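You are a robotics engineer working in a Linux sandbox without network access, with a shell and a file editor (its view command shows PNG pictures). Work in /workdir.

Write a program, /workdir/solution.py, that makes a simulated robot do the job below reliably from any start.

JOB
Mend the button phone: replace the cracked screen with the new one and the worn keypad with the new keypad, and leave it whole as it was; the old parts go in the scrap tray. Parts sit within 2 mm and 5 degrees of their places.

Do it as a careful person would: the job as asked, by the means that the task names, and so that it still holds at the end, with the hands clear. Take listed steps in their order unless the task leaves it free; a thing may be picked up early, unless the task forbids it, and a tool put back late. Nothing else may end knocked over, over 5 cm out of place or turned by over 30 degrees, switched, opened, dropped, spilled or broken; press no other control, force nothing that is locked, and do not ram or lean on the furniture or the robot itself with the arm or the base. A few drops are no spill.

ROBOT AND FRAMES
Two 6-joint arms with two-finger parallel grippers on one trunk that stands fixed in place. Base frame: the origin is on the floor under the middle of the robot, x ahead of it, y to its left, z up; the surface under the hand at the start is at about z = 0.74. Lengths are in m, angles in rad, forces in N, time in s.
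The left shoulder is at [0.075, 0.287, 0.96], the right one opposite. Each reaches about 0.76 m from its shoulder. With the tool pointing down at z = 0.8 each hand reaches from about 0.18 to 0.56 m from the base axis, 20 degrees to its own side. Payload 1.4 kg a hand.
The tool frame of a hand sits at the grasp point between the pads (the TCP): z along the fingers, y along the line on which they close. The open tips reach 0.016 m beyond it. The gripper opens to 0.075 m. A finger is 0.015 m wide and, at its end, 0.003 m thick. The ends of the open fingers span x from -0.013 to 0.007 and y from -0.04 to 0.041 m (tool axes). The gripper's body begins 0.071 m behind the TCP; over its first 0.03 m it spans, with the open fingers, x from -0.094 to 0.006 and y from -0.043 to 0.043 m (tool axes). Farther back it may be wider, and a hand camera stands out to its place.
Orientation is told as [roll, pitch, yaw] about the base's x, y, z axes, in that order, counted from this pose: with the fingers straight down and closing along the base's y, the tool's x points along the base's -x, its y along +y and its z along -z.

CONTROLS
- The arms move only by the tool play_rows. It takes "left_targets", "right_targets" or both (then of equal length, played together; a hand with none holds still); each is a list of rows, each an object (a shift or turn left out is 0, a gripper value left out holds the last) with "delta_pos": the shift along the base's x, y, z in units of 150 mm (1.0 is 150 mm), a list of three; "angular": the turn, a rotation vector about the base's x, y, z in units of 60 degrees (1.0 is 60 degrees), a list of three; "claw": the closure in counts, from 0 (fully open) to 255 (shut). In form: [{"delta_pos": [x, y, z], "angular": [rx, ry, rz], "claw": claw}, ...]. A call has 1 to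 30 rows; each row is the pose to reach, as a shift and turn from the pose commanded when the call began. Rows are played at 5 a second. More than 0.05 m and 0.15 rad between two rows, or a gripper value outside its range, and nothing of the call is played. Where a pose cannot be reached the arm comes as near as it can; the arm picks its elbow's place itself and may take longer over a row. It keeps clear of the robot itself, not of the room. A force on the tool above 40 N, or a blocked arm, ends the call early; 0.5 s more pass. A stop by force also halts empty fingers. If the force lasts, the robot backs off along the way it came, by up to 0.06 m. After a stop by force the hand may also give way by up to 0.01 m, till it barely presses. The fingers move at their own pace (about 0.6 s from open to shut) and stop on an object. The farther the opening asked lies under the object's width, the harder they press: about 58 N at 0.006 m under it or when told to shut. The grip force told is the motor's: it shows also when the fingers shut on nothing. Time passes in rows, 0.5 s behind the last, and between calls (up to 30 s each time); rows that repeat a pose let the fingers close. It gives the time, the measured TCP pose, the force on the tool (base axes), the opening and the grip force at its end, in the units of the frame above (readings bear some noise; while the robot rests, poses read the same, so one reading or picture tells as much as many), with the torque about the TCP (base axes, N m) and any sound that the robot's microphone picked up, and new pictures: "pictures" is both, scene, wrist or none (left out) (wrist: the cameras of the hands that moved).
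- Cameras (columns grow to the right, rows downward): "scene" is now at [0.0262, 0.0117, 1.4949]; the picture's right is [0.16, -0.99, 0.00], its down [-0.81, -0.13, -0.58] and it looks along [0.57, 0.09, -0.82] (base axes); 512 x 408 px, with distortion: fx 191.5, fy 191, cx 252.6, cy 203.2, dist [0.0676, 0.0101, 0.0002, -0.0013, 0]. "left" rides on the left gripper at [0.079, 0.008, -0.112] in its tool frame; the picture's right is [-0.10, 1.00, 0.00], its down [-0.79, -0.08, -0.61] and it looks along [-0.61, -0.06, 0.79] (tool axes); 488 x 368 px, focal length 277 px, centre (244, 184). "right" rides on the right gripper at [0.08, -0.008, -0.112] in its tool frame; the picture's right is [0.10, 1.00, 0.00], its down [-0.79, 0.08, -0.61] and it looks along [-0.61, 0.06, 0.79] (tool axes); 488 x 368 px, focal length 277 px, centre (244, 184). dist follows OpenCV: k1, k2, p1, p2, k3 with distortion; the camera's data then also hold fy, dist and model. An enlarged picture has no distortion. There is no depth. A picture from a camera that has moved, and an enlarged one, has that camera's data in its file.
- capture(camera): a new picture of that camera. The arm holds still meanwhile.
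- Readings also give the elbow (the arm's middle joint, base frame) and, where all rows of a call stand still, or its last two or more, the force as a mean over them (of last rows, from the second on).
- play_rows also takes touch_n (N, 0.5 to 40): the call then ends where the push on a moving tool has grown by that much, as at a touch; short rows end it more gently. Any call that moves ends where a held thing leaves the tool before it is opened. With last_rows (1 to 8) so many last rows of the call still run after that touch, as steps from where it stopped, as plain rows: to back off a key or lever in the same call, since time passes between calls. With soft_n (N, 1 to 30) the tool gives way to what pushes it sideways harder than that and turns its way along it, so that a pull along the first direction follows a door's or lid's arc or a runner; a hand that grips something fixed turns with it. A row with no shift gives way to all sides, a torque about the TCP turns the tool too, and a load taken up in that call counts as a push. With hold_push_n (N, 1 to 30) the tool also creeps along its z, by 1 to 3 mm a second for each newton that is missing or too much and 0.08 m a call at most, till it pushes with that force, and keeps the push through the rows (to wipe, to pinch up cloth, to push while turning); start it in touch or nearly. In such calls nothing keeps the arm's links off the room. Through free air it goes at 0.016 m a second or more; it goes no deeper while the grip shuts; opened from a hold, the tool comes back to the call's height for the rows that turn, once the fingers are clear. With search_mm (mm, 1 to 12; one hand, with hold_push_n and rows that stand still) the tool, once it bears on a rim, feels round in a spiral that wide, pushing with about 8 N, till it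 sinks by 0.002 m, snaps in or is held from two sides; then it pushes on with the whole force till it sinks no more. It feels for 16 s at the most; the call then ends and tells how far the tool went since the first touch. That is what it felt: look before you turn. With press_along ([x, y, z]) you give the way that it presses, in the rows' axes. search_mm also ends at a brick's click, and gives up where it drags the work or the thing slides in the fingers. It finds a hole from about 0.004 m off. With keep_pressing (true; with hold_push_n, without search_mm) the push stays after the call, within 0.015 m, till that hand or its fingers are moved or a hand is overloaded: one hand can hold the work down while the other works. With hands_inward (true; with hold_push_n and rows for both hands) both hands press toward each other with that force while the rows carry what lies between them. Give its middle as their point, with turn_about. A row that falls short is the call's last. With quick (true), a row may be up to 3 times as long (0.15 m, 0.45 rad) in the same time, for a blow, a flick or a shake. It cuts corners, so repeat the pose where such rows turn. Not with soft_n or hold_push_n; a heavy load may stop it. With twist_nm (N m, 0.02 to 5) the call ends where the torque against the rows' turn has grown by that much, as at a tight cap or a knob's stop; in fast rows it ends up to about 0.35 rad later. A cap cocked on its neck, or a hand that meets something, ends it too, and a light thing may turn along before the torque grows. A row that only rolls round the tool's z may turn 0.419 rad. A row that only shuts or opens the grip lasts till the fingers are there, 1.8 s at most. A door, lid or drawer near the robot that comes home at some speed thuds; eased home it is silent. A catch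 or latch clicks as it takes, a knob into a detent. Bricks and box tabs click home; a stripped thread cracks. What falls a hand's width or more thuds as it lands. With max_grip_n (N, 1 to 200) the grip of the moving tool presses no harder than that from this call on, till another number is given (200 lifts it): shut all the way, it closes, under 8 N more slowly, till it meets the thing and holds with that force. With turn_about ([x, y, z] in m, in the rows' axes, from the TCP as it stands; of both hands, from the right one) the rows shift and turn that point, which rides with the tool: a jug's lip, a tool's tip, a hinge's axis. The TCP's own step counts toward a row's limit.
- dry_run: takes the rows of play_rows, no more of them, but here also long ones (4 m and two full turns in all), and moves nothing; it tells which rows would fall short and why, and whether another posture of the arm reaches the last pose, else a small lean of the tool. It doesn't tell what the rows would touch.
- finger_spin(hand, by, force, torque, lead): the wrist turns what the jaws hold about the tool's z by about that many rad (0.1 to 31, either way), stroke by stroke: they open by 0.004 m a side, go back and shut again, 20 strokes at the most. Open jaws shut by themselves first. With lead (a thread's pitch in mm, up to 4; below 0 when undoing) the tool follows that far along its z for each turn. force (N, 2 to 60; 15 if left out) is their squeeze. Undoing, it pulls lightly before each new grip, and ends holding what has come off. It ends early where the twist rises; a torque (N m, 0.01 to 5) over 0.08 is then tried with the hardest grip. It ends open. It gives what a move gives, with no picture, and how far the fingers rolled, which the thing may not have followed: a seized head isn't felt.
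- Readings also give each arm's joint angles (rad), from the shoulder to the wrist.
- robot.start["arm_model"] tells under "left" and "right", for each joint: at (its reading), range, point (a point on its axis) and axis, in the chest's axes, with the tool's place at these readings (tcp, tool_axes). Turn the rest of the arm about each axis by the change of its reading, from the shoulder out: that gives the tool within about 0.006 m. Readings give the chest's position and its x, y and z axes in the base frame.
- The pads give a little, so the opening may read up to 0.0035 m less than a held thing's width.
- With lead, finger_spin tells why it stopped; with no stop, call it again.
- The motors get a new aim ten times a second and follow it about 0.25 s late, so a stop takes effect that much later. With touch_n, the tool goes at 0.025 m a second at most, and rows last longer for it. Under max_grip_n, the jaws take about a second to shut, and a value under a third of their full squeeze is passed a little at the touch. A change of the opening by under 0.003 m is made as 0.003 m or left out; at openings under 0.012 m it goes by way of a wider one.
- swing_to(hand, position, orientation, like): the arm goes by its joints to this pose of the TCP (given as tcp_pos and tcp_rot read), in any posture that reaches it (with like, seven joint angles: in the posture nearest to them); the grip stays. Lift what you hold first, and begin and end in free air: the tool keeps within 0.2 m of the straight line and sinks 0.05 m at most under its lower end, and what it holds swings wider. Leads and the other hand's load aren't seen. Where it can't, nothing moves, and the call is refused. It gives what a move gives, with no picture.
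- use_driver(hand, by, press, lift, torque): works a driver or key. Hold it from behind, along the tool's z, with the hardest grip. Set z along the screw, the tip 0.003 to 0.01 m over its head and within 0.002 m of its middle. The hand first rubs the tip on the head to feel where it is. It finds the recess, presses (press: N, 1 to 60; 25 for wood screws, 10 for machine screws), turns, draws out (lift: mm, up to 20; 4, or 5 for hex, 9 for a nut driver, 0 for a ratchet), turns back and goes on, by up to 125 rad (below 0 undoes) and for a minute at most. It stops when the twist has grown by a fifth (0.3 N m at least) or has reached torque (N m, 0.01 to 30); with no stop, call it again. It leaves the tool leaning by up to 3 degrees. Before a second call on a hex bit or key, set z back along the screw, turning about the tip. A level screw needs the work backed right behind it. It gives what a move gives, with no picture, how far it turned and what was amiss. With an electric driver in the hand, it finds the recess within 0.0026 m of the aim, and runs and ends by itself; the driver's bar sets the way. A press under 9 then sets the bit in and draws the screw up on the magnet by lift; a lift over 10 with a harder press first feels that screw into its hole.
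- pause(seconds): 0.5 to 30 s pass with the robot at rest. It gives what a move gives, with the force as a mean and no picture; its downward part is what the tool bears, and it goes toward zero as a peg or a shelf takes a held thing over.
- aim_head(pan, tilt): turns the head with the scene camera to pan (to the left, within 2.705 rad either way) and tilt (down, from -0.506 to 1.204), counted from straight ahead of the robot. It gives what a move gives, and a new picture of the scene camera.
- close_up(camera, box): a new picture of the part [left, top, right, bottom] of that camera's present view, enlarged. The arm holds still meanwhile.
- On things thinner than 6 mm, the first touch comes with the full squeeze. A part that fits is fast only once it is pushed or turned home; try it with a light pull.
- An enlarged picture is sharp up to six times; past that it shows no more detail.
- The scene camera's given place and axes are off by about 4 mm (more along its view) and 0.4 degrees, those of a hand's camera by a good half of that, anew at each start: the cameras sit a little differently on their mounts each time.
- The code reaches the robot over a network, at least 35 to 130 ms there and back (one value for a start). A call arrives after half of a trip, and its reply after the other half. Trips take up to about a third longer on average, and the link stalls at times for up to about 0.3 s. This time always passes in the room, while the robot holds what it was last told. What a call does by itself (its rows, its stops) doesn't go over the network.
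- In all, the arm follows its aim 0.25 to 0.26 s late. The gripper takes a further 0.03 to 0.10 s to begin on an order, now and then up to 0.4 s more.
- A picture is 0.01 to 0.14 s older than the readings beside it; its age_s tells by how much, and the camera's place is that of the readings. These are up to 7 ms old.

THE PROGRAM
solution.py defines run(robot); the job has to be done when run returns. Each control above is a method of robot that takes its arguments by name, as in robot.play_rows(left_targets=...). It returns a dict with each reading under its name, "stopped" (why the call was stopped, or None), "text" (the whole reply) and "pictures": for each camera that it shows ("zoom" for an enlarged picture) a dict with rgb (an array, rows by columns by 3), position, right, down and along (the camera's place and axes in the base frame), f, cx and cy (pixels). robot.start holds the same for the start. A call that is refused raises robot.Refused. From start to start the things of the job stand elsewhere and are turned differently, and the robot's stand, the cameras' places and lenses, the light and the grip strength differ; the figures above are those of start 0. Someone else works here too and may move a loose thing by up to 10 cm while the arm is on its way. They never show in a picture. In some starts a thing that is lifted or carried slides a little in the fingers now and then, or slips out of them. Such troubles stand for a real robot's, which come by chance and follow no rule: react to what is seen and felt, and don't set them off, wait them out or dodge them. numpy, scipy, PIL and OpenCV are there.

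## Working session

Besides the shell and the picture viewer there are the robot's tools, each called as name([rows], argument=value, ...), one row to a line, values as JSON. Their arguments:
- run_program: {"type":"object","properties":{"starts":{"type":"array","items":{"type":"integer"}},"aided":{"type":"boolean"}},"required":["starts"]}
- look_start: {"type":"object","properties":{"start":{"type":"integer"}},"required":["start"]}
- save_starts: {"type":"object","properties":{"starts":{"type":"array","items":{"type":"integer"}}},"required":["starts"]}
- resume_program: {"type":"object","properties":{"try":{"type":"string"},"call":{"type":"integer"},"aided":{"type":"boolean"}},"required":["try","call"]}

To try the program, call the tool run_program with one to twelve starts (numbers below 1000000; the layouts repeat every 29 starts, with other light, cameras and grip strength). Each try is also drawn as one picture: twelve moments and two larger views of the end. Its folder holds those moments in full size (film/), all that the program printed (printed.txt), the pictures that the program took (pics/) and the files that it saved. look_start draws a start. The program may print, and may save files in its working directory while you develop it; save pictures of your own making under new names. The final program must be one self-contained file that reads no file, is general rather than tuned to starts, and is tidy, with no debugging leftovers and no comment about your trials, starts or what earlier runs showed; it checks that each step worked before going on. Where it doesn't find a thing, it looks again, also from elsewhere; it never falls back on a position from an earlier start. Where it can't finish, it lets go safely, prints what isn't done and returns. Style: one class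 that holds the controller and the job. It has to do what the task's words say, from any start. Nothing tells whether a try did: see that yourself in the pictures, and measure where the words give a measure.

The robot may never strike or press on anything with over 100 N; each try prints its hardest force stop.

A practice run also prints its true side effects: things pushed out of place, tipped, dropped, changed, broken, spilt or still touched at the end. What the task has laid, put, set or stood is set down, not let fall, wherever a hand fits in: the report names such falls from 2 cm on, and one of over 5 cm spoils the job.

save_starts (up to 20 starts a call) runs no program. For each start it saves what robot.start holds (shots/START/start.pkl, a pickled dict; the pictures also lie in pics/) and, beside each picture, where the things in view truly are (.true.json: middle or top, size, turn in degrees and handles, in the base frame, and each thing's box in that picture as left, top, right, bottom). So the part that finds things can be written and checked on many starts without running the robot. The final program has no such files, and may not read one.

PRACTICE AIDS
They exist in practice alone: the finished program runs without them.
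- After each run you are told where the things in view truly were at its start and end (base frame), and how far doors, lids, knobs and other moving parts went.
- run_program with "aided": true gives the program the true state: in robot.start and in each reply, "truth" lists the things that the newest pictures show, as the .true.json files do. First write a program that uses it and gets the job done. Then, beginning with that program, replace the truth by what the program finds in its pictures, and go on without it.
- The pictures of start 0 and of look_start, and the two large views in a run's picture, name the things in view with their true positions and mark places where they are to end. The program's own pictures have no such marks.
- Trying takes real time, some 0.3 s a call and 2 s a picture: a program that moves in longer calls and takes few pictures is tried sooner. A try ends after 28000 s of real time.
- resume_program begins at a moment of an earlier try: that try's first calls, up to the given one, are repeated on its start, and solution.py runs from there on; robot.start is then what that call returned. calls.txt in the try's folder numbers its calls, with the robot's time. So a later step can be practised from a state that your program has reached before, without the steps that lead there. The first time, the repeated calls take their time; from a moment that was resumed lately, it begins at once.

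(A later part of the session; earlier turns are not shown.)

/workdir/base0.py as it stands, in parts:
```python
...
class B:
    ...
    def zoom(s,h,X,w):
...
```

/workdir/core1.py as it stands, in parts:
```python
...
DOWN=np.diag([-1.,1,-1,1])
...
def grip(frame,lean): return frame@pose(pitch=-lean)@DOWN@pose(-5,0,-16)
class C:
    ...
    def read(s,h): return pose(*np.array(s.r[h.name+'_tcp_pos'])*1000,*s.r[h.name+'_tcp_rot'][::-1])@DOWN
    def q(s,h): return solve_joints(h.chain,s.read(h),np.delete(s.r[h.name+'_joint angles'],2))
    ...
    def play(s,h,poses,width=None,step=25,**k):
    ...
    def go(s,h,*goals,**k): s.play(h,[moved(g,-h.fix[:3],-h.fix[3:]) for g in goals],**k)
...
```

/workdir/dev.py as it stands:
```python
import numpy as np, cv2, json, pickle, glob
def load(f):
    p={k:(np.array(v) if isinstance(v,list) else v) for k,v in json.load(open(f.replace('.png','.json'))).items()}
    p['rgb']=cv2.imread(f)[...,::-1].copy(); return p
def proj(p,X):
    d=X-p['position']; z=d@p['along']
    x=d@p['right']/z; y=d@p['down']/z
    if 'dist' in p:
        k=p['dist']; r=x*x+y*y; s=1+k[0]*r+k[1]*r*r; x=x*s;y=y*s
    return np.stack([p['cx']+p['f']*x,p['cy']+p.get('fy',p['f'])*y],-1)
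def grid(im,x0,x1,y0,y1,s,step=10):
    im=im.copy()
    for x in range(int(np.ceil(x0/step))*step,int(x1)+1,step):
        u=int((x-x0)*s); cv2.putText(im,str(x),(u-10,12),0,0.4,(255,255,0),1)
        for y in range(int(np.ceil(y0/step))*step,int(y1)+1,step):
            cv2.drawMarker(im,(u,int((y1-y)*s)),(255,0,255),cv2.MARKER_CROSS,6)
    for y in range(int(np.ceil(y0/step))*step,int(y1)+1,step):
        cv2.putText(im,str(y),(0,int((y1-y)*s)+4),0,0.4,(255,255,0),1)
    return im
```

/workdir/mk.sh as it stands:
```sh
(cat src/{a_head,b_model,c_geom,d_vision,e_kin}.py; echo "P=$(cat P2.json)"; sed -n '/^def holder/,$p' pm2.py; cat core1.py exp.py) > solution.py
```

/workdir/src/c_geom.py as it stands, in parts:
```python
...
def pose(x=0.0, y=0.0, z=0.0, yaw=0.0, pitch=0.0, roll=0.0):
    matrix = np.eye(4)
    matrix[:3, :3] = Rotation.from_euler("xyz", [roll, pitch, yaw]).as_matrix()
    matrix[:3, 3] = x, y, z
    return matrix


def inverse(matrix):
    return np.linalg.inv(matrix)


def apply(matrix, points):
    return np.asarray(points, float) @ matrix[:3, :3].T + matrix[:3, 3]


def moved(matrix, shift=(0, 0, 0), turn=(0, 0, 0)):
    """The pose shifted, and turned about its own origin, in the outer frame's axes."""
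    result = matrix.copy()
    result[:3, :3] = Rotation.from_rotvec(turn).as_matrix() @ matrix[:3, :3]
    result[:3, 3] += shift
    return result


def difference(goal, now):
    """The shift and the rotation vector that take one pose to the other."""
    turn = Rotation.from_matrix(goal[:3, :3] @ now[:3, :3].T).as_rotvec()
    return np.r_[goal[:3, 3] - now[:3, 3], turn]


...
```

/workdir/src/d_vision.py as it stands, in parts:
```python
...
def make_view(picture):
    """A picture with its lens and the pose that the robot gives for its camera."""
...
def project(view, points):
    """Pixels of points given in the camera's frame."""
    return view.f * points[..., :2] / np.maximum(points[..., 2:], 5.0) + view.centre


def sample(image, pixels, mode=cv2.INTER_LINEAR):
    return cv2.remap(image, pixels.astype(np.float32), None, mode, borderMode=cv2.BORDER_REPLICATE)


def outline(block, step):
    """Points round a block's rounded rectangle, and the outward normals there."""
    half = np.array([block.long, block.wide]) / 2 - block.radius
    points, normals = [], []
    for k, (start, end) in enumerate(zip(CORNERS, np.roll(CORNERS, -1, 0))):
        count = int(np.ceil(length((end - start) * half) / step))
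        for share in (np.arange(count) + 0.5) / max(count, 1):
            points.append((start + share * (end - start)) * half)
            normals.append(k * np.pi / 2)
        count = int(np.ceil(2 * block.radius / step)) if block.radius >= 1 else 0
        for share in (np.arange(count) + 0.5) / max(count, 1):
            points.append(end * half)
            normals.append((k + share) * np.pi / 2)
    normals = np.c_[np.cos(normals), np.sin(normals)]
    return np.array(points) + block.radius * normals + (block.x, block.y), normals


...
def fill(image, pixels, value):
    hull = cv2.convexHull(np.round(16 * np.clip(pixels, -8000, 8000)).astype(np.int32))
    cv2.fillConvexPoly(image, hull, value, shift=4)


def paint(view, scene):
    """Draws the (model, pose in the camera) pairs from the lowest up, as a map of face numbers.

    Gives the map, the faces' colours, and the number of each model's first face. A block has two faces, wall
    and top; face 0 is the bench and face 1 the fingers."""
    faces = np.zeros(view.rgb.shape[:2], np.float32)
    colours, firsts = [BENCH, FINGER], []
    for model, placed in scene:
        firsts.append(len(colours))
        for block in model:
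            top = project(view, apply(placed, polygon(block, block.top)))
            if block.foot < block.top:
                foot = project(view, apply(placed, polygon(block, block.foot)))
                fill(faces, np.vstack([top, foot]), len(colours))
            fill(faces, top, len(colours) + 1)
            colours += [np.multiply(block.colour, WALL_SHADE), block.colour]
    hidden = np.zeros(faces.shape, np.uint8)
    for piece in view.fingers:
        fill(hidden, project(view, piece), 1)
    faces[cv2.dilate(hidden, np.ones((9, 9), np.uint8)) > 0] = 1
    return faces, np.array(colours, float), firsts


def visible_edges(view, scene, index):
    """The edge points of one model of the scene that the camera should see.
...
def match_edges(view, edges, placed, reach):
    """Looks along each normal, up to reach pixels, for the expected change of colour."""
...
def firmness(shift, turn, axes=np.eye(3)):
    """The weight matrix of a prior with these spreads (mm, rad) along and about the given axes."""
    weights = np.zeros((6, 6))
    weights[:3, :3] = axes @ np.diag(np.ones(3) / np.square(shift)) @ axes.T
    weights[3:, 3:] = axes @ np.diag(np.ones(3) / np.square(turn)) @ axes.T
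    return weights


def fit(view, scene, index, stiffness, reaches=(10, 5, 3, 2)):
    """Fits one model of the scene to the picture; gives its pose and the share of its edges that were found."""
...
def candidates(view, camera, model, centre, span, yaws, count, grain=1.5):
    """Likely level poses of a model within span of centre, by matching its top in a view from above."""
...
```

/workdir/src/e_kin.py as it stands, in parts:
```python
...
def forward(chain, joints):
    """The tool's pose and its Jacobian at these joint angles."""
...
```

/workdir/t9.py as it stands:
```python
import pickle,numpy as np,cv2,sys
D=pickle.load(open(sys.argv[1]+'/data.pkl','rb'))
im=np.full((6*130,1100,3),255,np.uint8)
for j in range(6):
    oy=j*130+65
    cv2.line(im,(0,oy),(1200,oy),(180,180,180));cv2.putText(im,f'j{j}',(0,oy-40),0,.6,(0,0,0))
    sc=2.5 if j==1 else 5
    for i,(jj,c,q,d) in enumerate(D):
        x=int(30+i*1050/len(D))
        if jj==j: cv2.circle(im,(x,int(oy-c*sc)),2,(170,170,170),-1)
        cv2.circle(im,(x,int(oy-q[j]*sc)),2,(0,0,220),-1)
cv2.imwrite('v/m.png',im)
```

```bash
cd /workdir && cat > exp.py <<'E'
def run(robot):
    s=C(robot); h=s.H['right']; l=s.H['left']; Ph=pose(470,-60,740); lean=.2
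    s.go(l,pose(280,400,980)@DOWN); s.go(h,grip(Ph@pose(0,0,90),lean)); s.r=robot.pause(seconds=1)
    data=[]
    def swing(T):
        s.r=robot.swing_to(hand='right',position=list(T[:3,3]/1000),orientation=list(Rotation.from_matrix((T@DOWN)[:3,:3]).as_euler('xyz'))); h.cmd=T
    for j,st in ((3,1.5),(4,1.5),(1,3),(2,1.5),(6,.4),(8,1.5)):
        q0=s.q(h); T0=forward(h.chain,q0)[0]; swing(T0)
        for k in list(range(9))+list(range(7,-9,-1))+list(range(-7,1)):
            if j<6: qn=q0.copy(); qn[j]+=k*st/1000; swing(forward(h.chain,qn)[0])
            else: s.play(h,[moved(T0,np.eye(3)[j-6]*k*st)]*2)
            data.append((j,k*st,(s.q(h)-q0)*1000,difference(s.read(h),T0)))
    pickle.dump(data,open('data.pkl','wb'))
E
bash mk.sh
```

```text
(no output)
```

run_program(starts=[2], aided=true)

```text
start 2: the program ran to its end; ended at 178 s after 207 calls; force stops 0; side effects: none; picture: runs/012_start2/film.png
truly, at the start (base frame, m): new screen middle [0.522, -0.204, 0.756], turned -88.0 degrees; new keypad middle [0.438, -0.206, 0.757], turned -88.0 degrees; front shell middle [0.47, -0.03, 0.77], turned -90.0 degrees; cracked screen middle [0.496, -0.03, 0.769], turned -90.0 degrees; worn keypad middle [0.444, -0.03, 0.77], turned -90.0 degrees; mend scrap top [0.475, 0.17, 0.744], turned -90.0 degrees; small parts mat middle [0.48, -0.205, 0.746], turned -88.0 degrees; scrap tray middle [0.475, 0.17, 0.752], turned -90.0 degrees; press plate middle [0.445, -0.442, 0.756], turned -90.0 degrees; thumb nut middle [0.547, -0.37, 0.747], turned 0.0 degrees
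truly, at the end (base frame, m): new screen middle [0.522, -0.204, 0.756], turned -88.0 degrees; new keypad middle [0.438, -0.206, 0.757], turned -88.0 degrees; front shell middle [0.47, -0.03, 0.77], turned -90.0 degrees; cracked screen middle [0.496, -0.03, 0.769], turned -90.0 degrees; worn keypad middle [0.444, -0.03, 0.77], turned -90.0 degrees; mend scrap top [0.475, 0.17, 0.744], turned -90.0 degrees; small parts mat middle [0.48, -0.205, 0.746], turned -88.0 degrees; scrap tray middle [0.475, 0.17, 0.752], turned -90.0 degrees; leaflet middle [0.768, 0.073, 0.873], turned -82.0 degrees; thumb nut middle [0.547, -0.37, 0.747], turned 0.0 degrees; thumb nut middle [0.547, -0.425, 0.747], turned 0.0 degrees; press plate middle [0.445, -0.442, 0.756], turned -90.0 degrees
```

```bash
cd /workdir && python3 t9.py runs/012_start2
```

```text
(no output)
```

View /workdir/v/m.png

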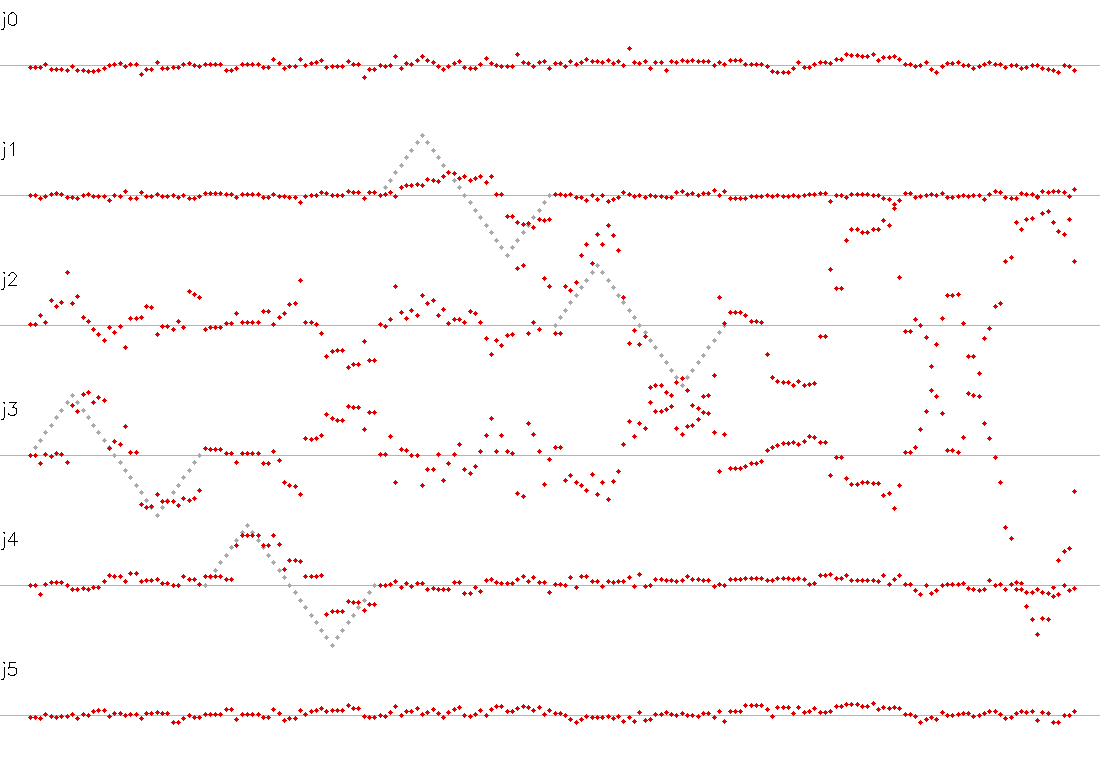

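```bash
cd /workdir && python3 -c "
import pickle,numpy as np
np.set_printoptions(precision=1,suppress=True,linewidth=200,sign=' ',floatmode='fixed')
D=pickle.load(open('runs/012_start2/data.pkl','rb'))
for (j,c,q,d),(j2,c2,q2,d2) in zip(D[132:165],D[165:]): print('%4.1f'%c,q[1:4].round().astype(int),d[:3],int(d[4]*1000),'|','%5.1f'%c2,q2[1:4].round().astype(int),d2[:3],int(d2[4]*1000))
"
```

```text
 0.0 [-1  2 -3] [ 0.0  0.3 -0.0] -1 |   0.0 [ 1 -1  1] [ 0.1  0.1 -0.0] 0
 0.4 [-1  2 -3] [ 0.0  0.3 -0.0] -1 |   1.5 [ 1 -1  1] [ 0.1  0.1 -0.0] 0
 0.8 [-1  2 -3] [ 0.0  0.3 -0.0] -1 |   3.0 [-1  1  1] [-0.5 -0.3  0.1] 1
 1.2 [-1  2 -2] [ 0.2  0.0  0.1] -1 |   4.5 [ 0  0  5] [-1.2 -0.4  0.2] 5
 1.6 [-1  1 -2] [ 0.3  0.1  0.1] -1 |   6.0 [ 0 -3  9] [-1.3 -0.5  0.8] 5
 2.0 [-1  1 -2] [ 0.3  0.1  0.1] -1 |   7.5 [  0 -13  18] [-0.5 -0.5  3.2] 5
 2.4 [-1  0 -1] [ 0.3  0.1  0.2] -1 |   9.0 [  0 -14  22] [-0.9 -1.2  3.7] 7
 2.8 [ 0 -6  1] [ 1.4  0.5  1.6] -5 |  10.5 [  1 -18  27] [-1.5 -1.0  4.1] 9
 3.2 [ -1 -10   1] [ 2.7  0.6  3.0] -9 |  12.0 [ -1 -25  32] [-0.7 -0.2  6.7] 5
 2.8 [  0 -11   2] [ 2.8  0.6  3.0] -9 |  10.5 [ -1 -25  32] [-0.7 -0.2  6.7] 5
 2.4 [  0 -12   2] [ 2.8  0.6  3.1] -9 |   9.0 [ -1 -26  32] [-0.7 -0.1  6.7] 5
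 2.0 [  0 -12   2] [ 2.8  0.6  3.1] -9 |   7.5 [  0 -22  26] [-0.1 -0.1  5.7] 3
 1.6 [  0 -12   2] [ 2.7  0.9  3.1] -9 |   6.0 [ -1 -14  20] [-0.8 -0.4  3.7] 5
 1.2 [ -1 -11   2] [ 2.3  1.4  3.1] -9 |   4.5 [  0 -14  20] [-0.6 -0.6  3.6] 5
 0.8 [  0 -12   3] [ 2.6  1.0  3.2] -9 |   3.0 [  0 -10  12] [-0.1  0.0  2.5] 1
 0.4 [  0 -12   4] [ 2.2  1.0  2.9] -7 |   1.5 [-2 -3  6] [-0.6 -0.1  1.5] 1
 0.0 [  0 -12   3] [ 2.1  1.2  2.8] -7 |   0.0 [ 0 -1  3] [-0.6 -0.2  0.1] 2
-0.4 [ 1 -2  3] [ 0.0 -0.1  0.2] 0 |  -1.5 [ 1  4  0] [-1.0 -0.4 -1.5] 4
-0.8 [ 1 -2  2] [ 0.0 -0.1  0.2] 0 |  -3.0 [ 1  4 -5] [ 0.0  0.0 -1.6] 0
-1.2 [-2 11 -4] [-1.5 -1.1 -1.7] 3 |  -4.5 [ -1  13 -14] [ 0.1 -0.1 -2.7] -2
-1.6 [ 0  7 -1] [-1.8 -0.6 -1.7] 5 |  -6.0 [ -1  14 -17] [ 0.4  0.1 -2.8] -4
-2.0 [ 0  7 -1] [-1.8 -0.6 -1.7] 5 |  -7.5 [ -1  21 -25] [ 0.4  0.4 -4.5] -5
-2.4 [-1 17 -5] [-3.4 -1.1 -3.9] 9 |  -9.0 [  0  19 -26] [ 0.8  0.3 -4.9] -5
-2.8 [ 0 19 -6] [-3.8 -1.2 -4.8] 11 | -10.5 [  0  21 -30] [ 1.2  0.7 -5.3] -7
-3.2 [ 0 19 -6] [-3.8 -1.2 -4.8] 11 | -12.0 [  0  21 -33] [ 1.6  1.1 -5.4] -9
-2.8 [ 0 18 -5] [-3.7 -1.3 -4.7] 11 | -10.5 [  0  26 -36] [ 1.3  0.8 -6.1] -9
-2.4 [ 0 18 -5] [-3.7 -1.3 -4.7] 11 |  -9.0 [  1  22 -33] [ 1.3  0.7 -6.1] -7
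-2.0 [ 0 19 -6] [-3.9 -1.1 -4.7] 11 |  -7.5 [  1  23 -33] [ 1.3  0.6 -6.1] -7
-1.6 [ 0 19 -6] [-3.6 -1.6 -4.7] 11 |  -6.0 [  1  20 -27] [ 0.5  0.1 -5.7] -3
-1.2 [-1 21 -8] [-3.5 -1.4 -4.6] 9 |  -4.5 [  1  19 -21] [-0.1 -0.5 -5.2] 0
-0.8 [-2 20 -8] [-3.4 -1.1 -4.2] 9 |  -3.0 [  1  18 -19] [-0.5 -0.3 -5.0] 0
-0.4 [ -4  23 -11] [-3.4 -1.1 -4.1] 7 |  -1.5 [ -1  21 -19] [-1.2 -0.6 -5.0] 1
 0.0 [-2  9 -6] [-0.9 -0.2 -1.4] 0 |   0.0 [ 2 13 -7] [-1.6 -1.3 -4.2] 7
```

```bash
cd /workdir && mkdir -p old && cp -r src old/src1 && cat > src/a_head.py <<'E'
"""Mends the button phone: shell off, old parts into the scrap tray, new screen and keypad in, shell on.

Lengths are in mm, angles in rad, forces in N; poses are 4 x 4 matrices. A thing's frame lies in the middle of its
underside, with x toward the phone's screen end. A hand's frame is the tool frame, moved out to the fingertips.
"""
from types import SimpleNamespace

import cv2
import numpy as np
from scipy.spatial.transform import Rotation

E
cat > src/b_model.py <<'E'

# ---------------------------------------------------------------- how things look

CORNERS = np.array([(1, -1), (1, 1), (-1, 1), (-1, -1)])
BENCH, FINGER, WALL_SHADE = (105, 135, 103), (40, 40, 38), 0.7
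FINGER_SECTIONS = [(-0.5, -5.5, 6, 0, 2.8), (-30.5, -33, 6, 0, 7), (-74.5, -75, 6, 0, 27)]
BOARD = 26.0


def block(x, y, long, wide, radius, foot, top, colour, step=2.0, clear=False):
    """An upright prism on a rounded rectangle. Its edges are sampled every step mm, or not at all for 0."""
    return SimpleNamespace(**locals())


def keypad_model(base, key, colours):
    return ([block(0, 0, 49.85, 40.65, 1.4, 0, 5.17, base)]
            + [block(15.76, 11.8 * j, 12.25, 11.05, 2, 5.17, 8.5, colours[j + 1]) for j in (-1, 0, 1)]
            + [block(6 - 8.1 * i, 11.8 * j, 7.35, 11.05, 2, 5.17, 8.5, key) for i in range(4) for j in (-1, 0, 1)])


def shifted(model, x, y, z):
    return [block(**{**vars(b), "x": b.x + x, "y": b.y + y, "foot": b.foot + z, "top": b.top + z}) for b in model]


BRACKETS = [(x, inward, side) for x, inward in ((-52.1, 1), (0.1, -1), (1.9, 1), (50.1, -1)) for side in (-1, 1)]
HOLDER = ([block(0, 0, 175.2, 83.4, 4.7, 0, 5.8, (58, 56, 57), 3)]
          + [block(81 * i, 35 * j, 7.1, 7.1, 3.55, 6.5, 6.5, (190, 188, 180), 1.5) for i, j in CORNERS]
          + [block(65.55, 0, 12.5, 33.7, 1, 23.7, 23.7, (120, 122, 125)),
             block(0, 0, 118, 50, 7.5, 20, BOARD, (45, 44, 44), 0),
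             block(-65.55, 0, 12.5, 33.7, 1, 23.7, 23.7, (120, 122, 125)),
             block(0, 0, 108, 44, 3.2, BOARD, BOARD, (45, 115, 70))]
          + [block(8.6 * i - 44.38, 11.8 * j, 4.82, 4.82, 2.41, BOARD, BOARD, (205, 165, 65), 2.5)
             for i in range(5) for j in (-1, 0, 1)]
          + [block(*chip, 0, BOARD, BOARD, (50, 48, 46))
             for chip in ((8, 0, 3, 20), (30, 8, 12, 12), (24, -9, 8, 6), (36, -9, 6, 8))]
          + [block(x + 1.8 * i, 21.6 * j, 4.8, 1.2, 0, BOARD, 28.3, (30, 30, 30), 0) for x, i, j in BRACKETS]
          + [block(x, 19.8 * j, 1.2, 4.8, 0, BOARD, 28.3, (30, 30, 30), 0) for x, _, j in BRACKETS])
SHELL = [block(0, 0, 117.85, 49.9, 7.1, 0, 7, (48, 85, 145)),
         block(-26, 0, 45.4, 36.3, 0, 7.64, 7.64, (90, 90, 60), clear=True),
         block(26.47, 0, 39.9, 36.4, 0, 7.64, 7.64, (70, 75, 60), clear=True),
         block(51.8, 0, 1.6, 12, 0.8, 7.64, 7.64, (30, 30, 30))]
SCREEN = [block(0, 0, 45.6, 40.55, 1, 0, 5.37, (195, 190, 180), 1.5),
          block(0, 0, 42.85, 37.85, 0, 5.37, 5.37, (48, 54, 54), 1),
          block(-19.27, 0, 4.3, 37.85, 0, 5.37, 5.37, (190, 125, 40), 1)]
NEW_KEYPAD = keypad_model((135, 135, 132), (200, 198, 190), [(180, 52, 45), (58, 58, 60), (45, 135, 65)])
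WORN_KEYPAD = keypad_model((115, 90, 50), (165, 130, 65), [(150, 85, 55), (115, 90, 55), (110, 110, 50)])
TRAY = [block(0, 0, 170, 130, 15, 0, 0, BENCH, 0), block(0, 0, 150, 110, 10, 0, 24, (170, 55, 45), 4)]
E
python3 - <<'E'
import re
s=open('/workdir/src/d_vision.py').read()
s=s.replace('''def paint(view, scene):
    """Draws the (model, pose in the camera) pairs from the lowest up, as a map of face numbers.

    Gives the map, the faces' colours, and the number of each model's first face. A block has two faces, wall
    and top; face 0 is the bench and face 1 the fingers."""
    faces = np.zeros(view.rgb.shape[:2], np.float32)
    colours, firsts = [BENCH, FINGER], []
    for model, placed in scene:
        firsts.append(len(colours))
''','''def paint(view, scene, index):
    """Draws the (model, pose in the camera) pairs from the lowest up, as a map of face numbers.

    Gives the map, the faces' colours, and the number of each model's first face. A block has two faces, wall
    and top; face 0 is the bench and face 1 the fingers. The indexed model shows through windows above it."""
    faces = np.zeros(view.rgb.shape[:2], np.float32)
    colours, firsts = [BENCH, FINGER], []
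    for number, (model, placed) in enumerate(scene):
        firsts.append(len(colours))
        below = faces.copy()
''')
s=s.replace('''            fill(faces, top, len(colours) + 1)
''','''            fill(faces, top, len(colours) + 1)
            if block.clear and number > index:
                faces = np.where(faces == len(colours) + 1, below, faces)
''')
s=s.replace("paint(view, scene)\n    points","paint(view, scene, index)\n    points")
s=s.replace('''def outline(block, step):''','''def stitched(views, centre, span):
    """Joins pictures taken from one point into a view straight down on this part of the bench, 1 mm a pixel."""
    eye = views[0].camera[:3, 3]
    x, y = np.meshgrid(np.arange(-span[0], span[0]), np.arange(span[1], -span[1], -1))
    ground = np.stack([x, y, 0 * x], -1) + centre
    rgb = np.zeros(ground.shape, np.float32)
    for view in views:
        pixels = project(view, apply(inverse(view.camera), ground))
        inside = np.all((pixels >= 0) & (pixels < view.rgb.shape[1::-1]), axis=-1)
        rgb[inside] = sample(view.rgb, pixels, cv2.INTER_CUBIC)[inside].clip(0, 255)
    return SimpleNamespace(rgb=rgb, camera=pose(*eye, roll=np.pi), f=eye[2] - centre[2], fingers=[],
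                           centre=(eye - ground[0, 0])[:2] * (1, -1))


def outline(block, step):''')
open('/workdir/src/d_vision.py','w').write(s)
E
cat > lib.py <<'E'
import glob,json,pickle,time,sys,os
exec(''.join(open(f).read() for f in sorted(glob.glob('/workdir/src/[a-y]_*.py'))))
from dev import load
np.set_printoptions(precision=2,suppress=True,linewidth=200)
def dd(a,b):
    d=difference(a,b); d[3:]=np.degrees(d[3:]); return d
def truth(n):
    T={}
    for f in glob.glob(f'/workdir/shots/{n%29}/pics/*.true.json'):
        for t in json.load(open(f))['things']:
            if 'centre' in t: T[t['name']]=pose(t['centre'][0]*1000,t['centre'][1]*1000,t['foot_top_z'][0]*1000,np.radians(t['yaw']+90))
    return T
def overlay(view,scene,index):
    im=cv2.resize(view.rgb.astype('u1')[...,::-1],None,fx=2,fy=2,interpolation=cv2.INTER_CUBIC)
    e=visible_edges(view,scene,index)
    if len(e.points):
        px=project(view,apply(scene[index][1],e.points)); t,ok=match_edges(view,e,scene[index][1],2); ok&=np.linalg.norm(t-px,axis=1)<1.2
        for p,o in zip(px,ok): cv2.circle(im,tuple(np.round(p*2+.5).astype(int)),1,(0,255,0) if o else (0,0,255),-1)
    return im
E
cat > t9.py <<'E'
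from lib import *
PHONE=HOLDER+shifted(SHELL,0,0,26)
for n in (1,2,3,6,8,11,12,14):
    vs=[make_view(load(f)) for f in sorted(glob.glob(f'runs/010_start{n}/pics/*zoom.png'))]
    C=np.array([440,-20,740]); v=stitched(vs,C,(290,520)); T=truth(n); T['phone']=T['front shell']@pose(z=-26)
    for name,m,z,yaws,g in (('phone',PHONE,740,np.arange(-30,31,6),3),('scrap tray',TRAY,740,np.arange(-90,90,6),4),('new screen',SCREEN,753,np.arange(-180,180,10),2),('new keypad',NEW_KEYPAD,753,np.arange(-180,180,10),2)):
        t=time.time(); c=candidates(v,v.camera,m,np.array([440,-20,z]),(230,460),np.radians(yaws),4,g); t=time.time()-t; out=''
        for p,s in c:
            q,f=fit(v,[(m,inverse(v.camera)@p)],0,firmness((4,4,.5),(.005,.005,.1)),(5,3,2)); d=dd(v.camera@q,T[name]) if name in T else np.zeros(6)
            out+=' | %.2f %.2f %4.0f %4.0f %4.0f'%(s,f,d[0],d[1],d[5])
        print(n,name[-6:],'%.1fs'%t,out)
E
python3 t9.py
```

```text
1 phone 0.3s  | 0.80 0.98    3   -2    0 | 0.40 0.37  -53   -2   -0 | 0.38 0.47  -13   -2    0 | 0.36 0.19    1  -18  -24
1 p tray 0.6s  | 0.95 0.70   -2   -0   -0 | 0.66 0.66   17   -0    0 | 0.65 0.62  -18   -0    0 | 0.52 0.13    0   19   24
1 screen 2.9s  | 0.89 0.98    4   -3   -0 | 0.64 0.13   70 -213 -115 | 0.62 0.56    1  -10    0 | 0.62 0.24    5  226  106
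1 keypad 2.9s  | 0.93 0.76    4   -3   -0 | 0.69 0.36   -5  -12   35 | 0.66 0.20   24  -37 -172 | 0.64 0.07  183  303 -154
2 phone 0.3s  | 0.77 0.97   -5    4    0 | 0.40 0.37  -60    4    0 | 0.37 0.49  -21    4    0 | 0.35 0.18  -10  -11  -24
2 p tray 0.5s  | 0.95 0.47   -9    2    0 | 0.64 0.41   10    2    0 | 0.63 0.42  -28    2    0 | 0.53 0.08  -11    2  -55
2 screen 3.0s  | 0.85 0.97   -5    6   -0 | 0.64 0.17   -8 -277 -156 | 0.63 0.12  -10 -221 -156 | 0.62 0.21  -76  148 -108
2 keypad 2.9s  | 0.95 0.85   -5    6    0 | 0.70 0.37   -8   -3   28 | 0.67 0.24   28  -13 -172 | 0.65 0.07  114  319  178
3 phone 0.3s  | 0.76 0.94    3   -6   -0 | 0.39 0.33  -53   -6   -0 | 0.35 0.16    1  -23  -23 | 0.34 0.19    1    7   22
3 p tray 0.6s  | 0.94 0.83    3   -6   -0 | 0.67 0.62  -18   -6   -0 | 0.63 0.66   18   -6   -0 | 0.53 0.15    2   15   23
3 screen 2.9s  | 0.91 0.98    3   -8   -1 | 0.63 0.22  -92  219   95 | 0.62 0.07   27 -144   20 | 0.62 0.56    6    0   -1
3 keypad 3.0s  | 0.95 0.76    3   -8   -0 | 0.70 0.35   -3  -15   28 | 0.65 0.13  -80  298  108 | 0.65 0.06   92  301 -160
6 phone 0.4s  | 0.82 0.96   10   -3    0 | 0.40 0.39  -46   -3    0 | 0.37 0.22    4  -18  -23 | 0.35 0.49   -7   -3    0
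6 p tray 0.6s  | 0.94 0.77    8   -1    0 | 0.66 0.67   24   -1    0 | 0.66 0.64  -10   -1    0 | 0.52 0.04  -18   -2   83
6 screen 3.0s  | 0.91 0.97   10   -4   -0 | 0.64 0.14  141 -283 -169 | 0.62 0.11  177 -193   32 | 0.62 0.24   76  154   52
6 keypad 3.1s  | 0.97 0.83    9   -4    0 | 0.72 0.25   47   -3 -162 | 0.69 0.33    9  -13   27 | 0.67 0.23  252  307  155
8 phone 0.4s  | 0.78 0.98   -1   -4    0 | 0.40 0.36  -56   -4    0 | 0.36 0.19   -3  -19  -24 | 0.34 0.48  -17   -4    0
8 p tray 0.6s  | 0.94 0.86   -5   -5    0 | 0.66 0.64  -24   -5    0 | 0.64 0.68   12   -5    0 | 0.54 0.18   -6   16   22
8 screen 3.3s  | 0.92 0.98    1   -4    0 | 0.65 0.16  -16 -129 -130 | 0.63 0.15   22  -97   80 | 0.63 0.12   32 -107   50
8 keypad 3.3s  | 0.97 0.75    0   -4    0 | 0.65 0.14  -71  322  108 | 0.65 0.36   -7  -15   32 | 0.65 0.22   26  -35 -173
11 phone 0.5s  | 0.79 0.98   -7   -1    0 | 0.39 0.38  -62   -1    0 | 0.36 0.49  -23   -1    0 | 0.35 0.17  -12  -17  -24
11 p tray 0.6s  | 0.95 0.69  -11   -3    0 | 0.65 0.39  -32   -3    0 | 0.63 0.40    8   -3    0 | 0.53 0.11  -14   17   24
11 screen 3.3s  | 0.90 0.98   -5   -0    0 | 0.65 0.68   -6    5   -0 | 0.63 0.13   91 -281 -155 | 0.63 0.23   18  150 -117
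11 keypad 3.3s  | 0.95 0.81   -4   -1    0 | 0.70 0.31   -6  -10   28 | 0.69 0.17   32  -11 -164 | 0.64 0.04  201  458 -103
12 phone 0.5s  | 0.75 0.99   -5  -10   -1 | 0.39 0.37  -60   -9   -1 | 0.36 0.18   -8  -23  -23 | 0.33 0.15   -8    7   23
12 p tray 0.6s  | 0.96 0.69   -6  -13   -1 | 0.64 0.39    8  -14   -1 | 0.63 0.42  -27  -13   -1 | 0.54 0.09   -9  -13  -57
12 screen 3.3s  | 0.87 0.97   -7   -8   -1 | 0.71 0.13  -22 -296   68 | 0.67 0.10  -42 -296   67 | 0.65 0.09  -16 -295  157
12 keypad 3.2s  | 0.96 0.82   -6   -7   -1 | 0.68 0.29   -6  -16   26 | 0.67 0.20   32  -13 -170 | 0.64 0.07  147  343  159
14 phone 0.4s  | 0.79 0.97    0    6    0 | 0.40 0.36  -56    5    0 | 0.35 0.15   -1   19   23 | 0.35 0.16   -2  -11  -23
14 p tray 0.6s  | 0.95 0.54   -2    7    0 | 0.65 0.40  -23    7    0 | 0.63 0.43   15    7    0 | 0.54 0.13   -3   25   24
14 screen 3.1s  | 0.89 0.97    2    4    1 | 0.63 0.55   -1   13    1 | 0.63 0.10  139 -319 -156 | 0.62 0.25   70  114 -122
14 keypad 3.1s  | 0.96 0.81    1    3    1 | 0.71 0.27   39   -4 -169 | 0.68 0.25    1   -7   31 | 0.64 0.20    2   13  -13
```

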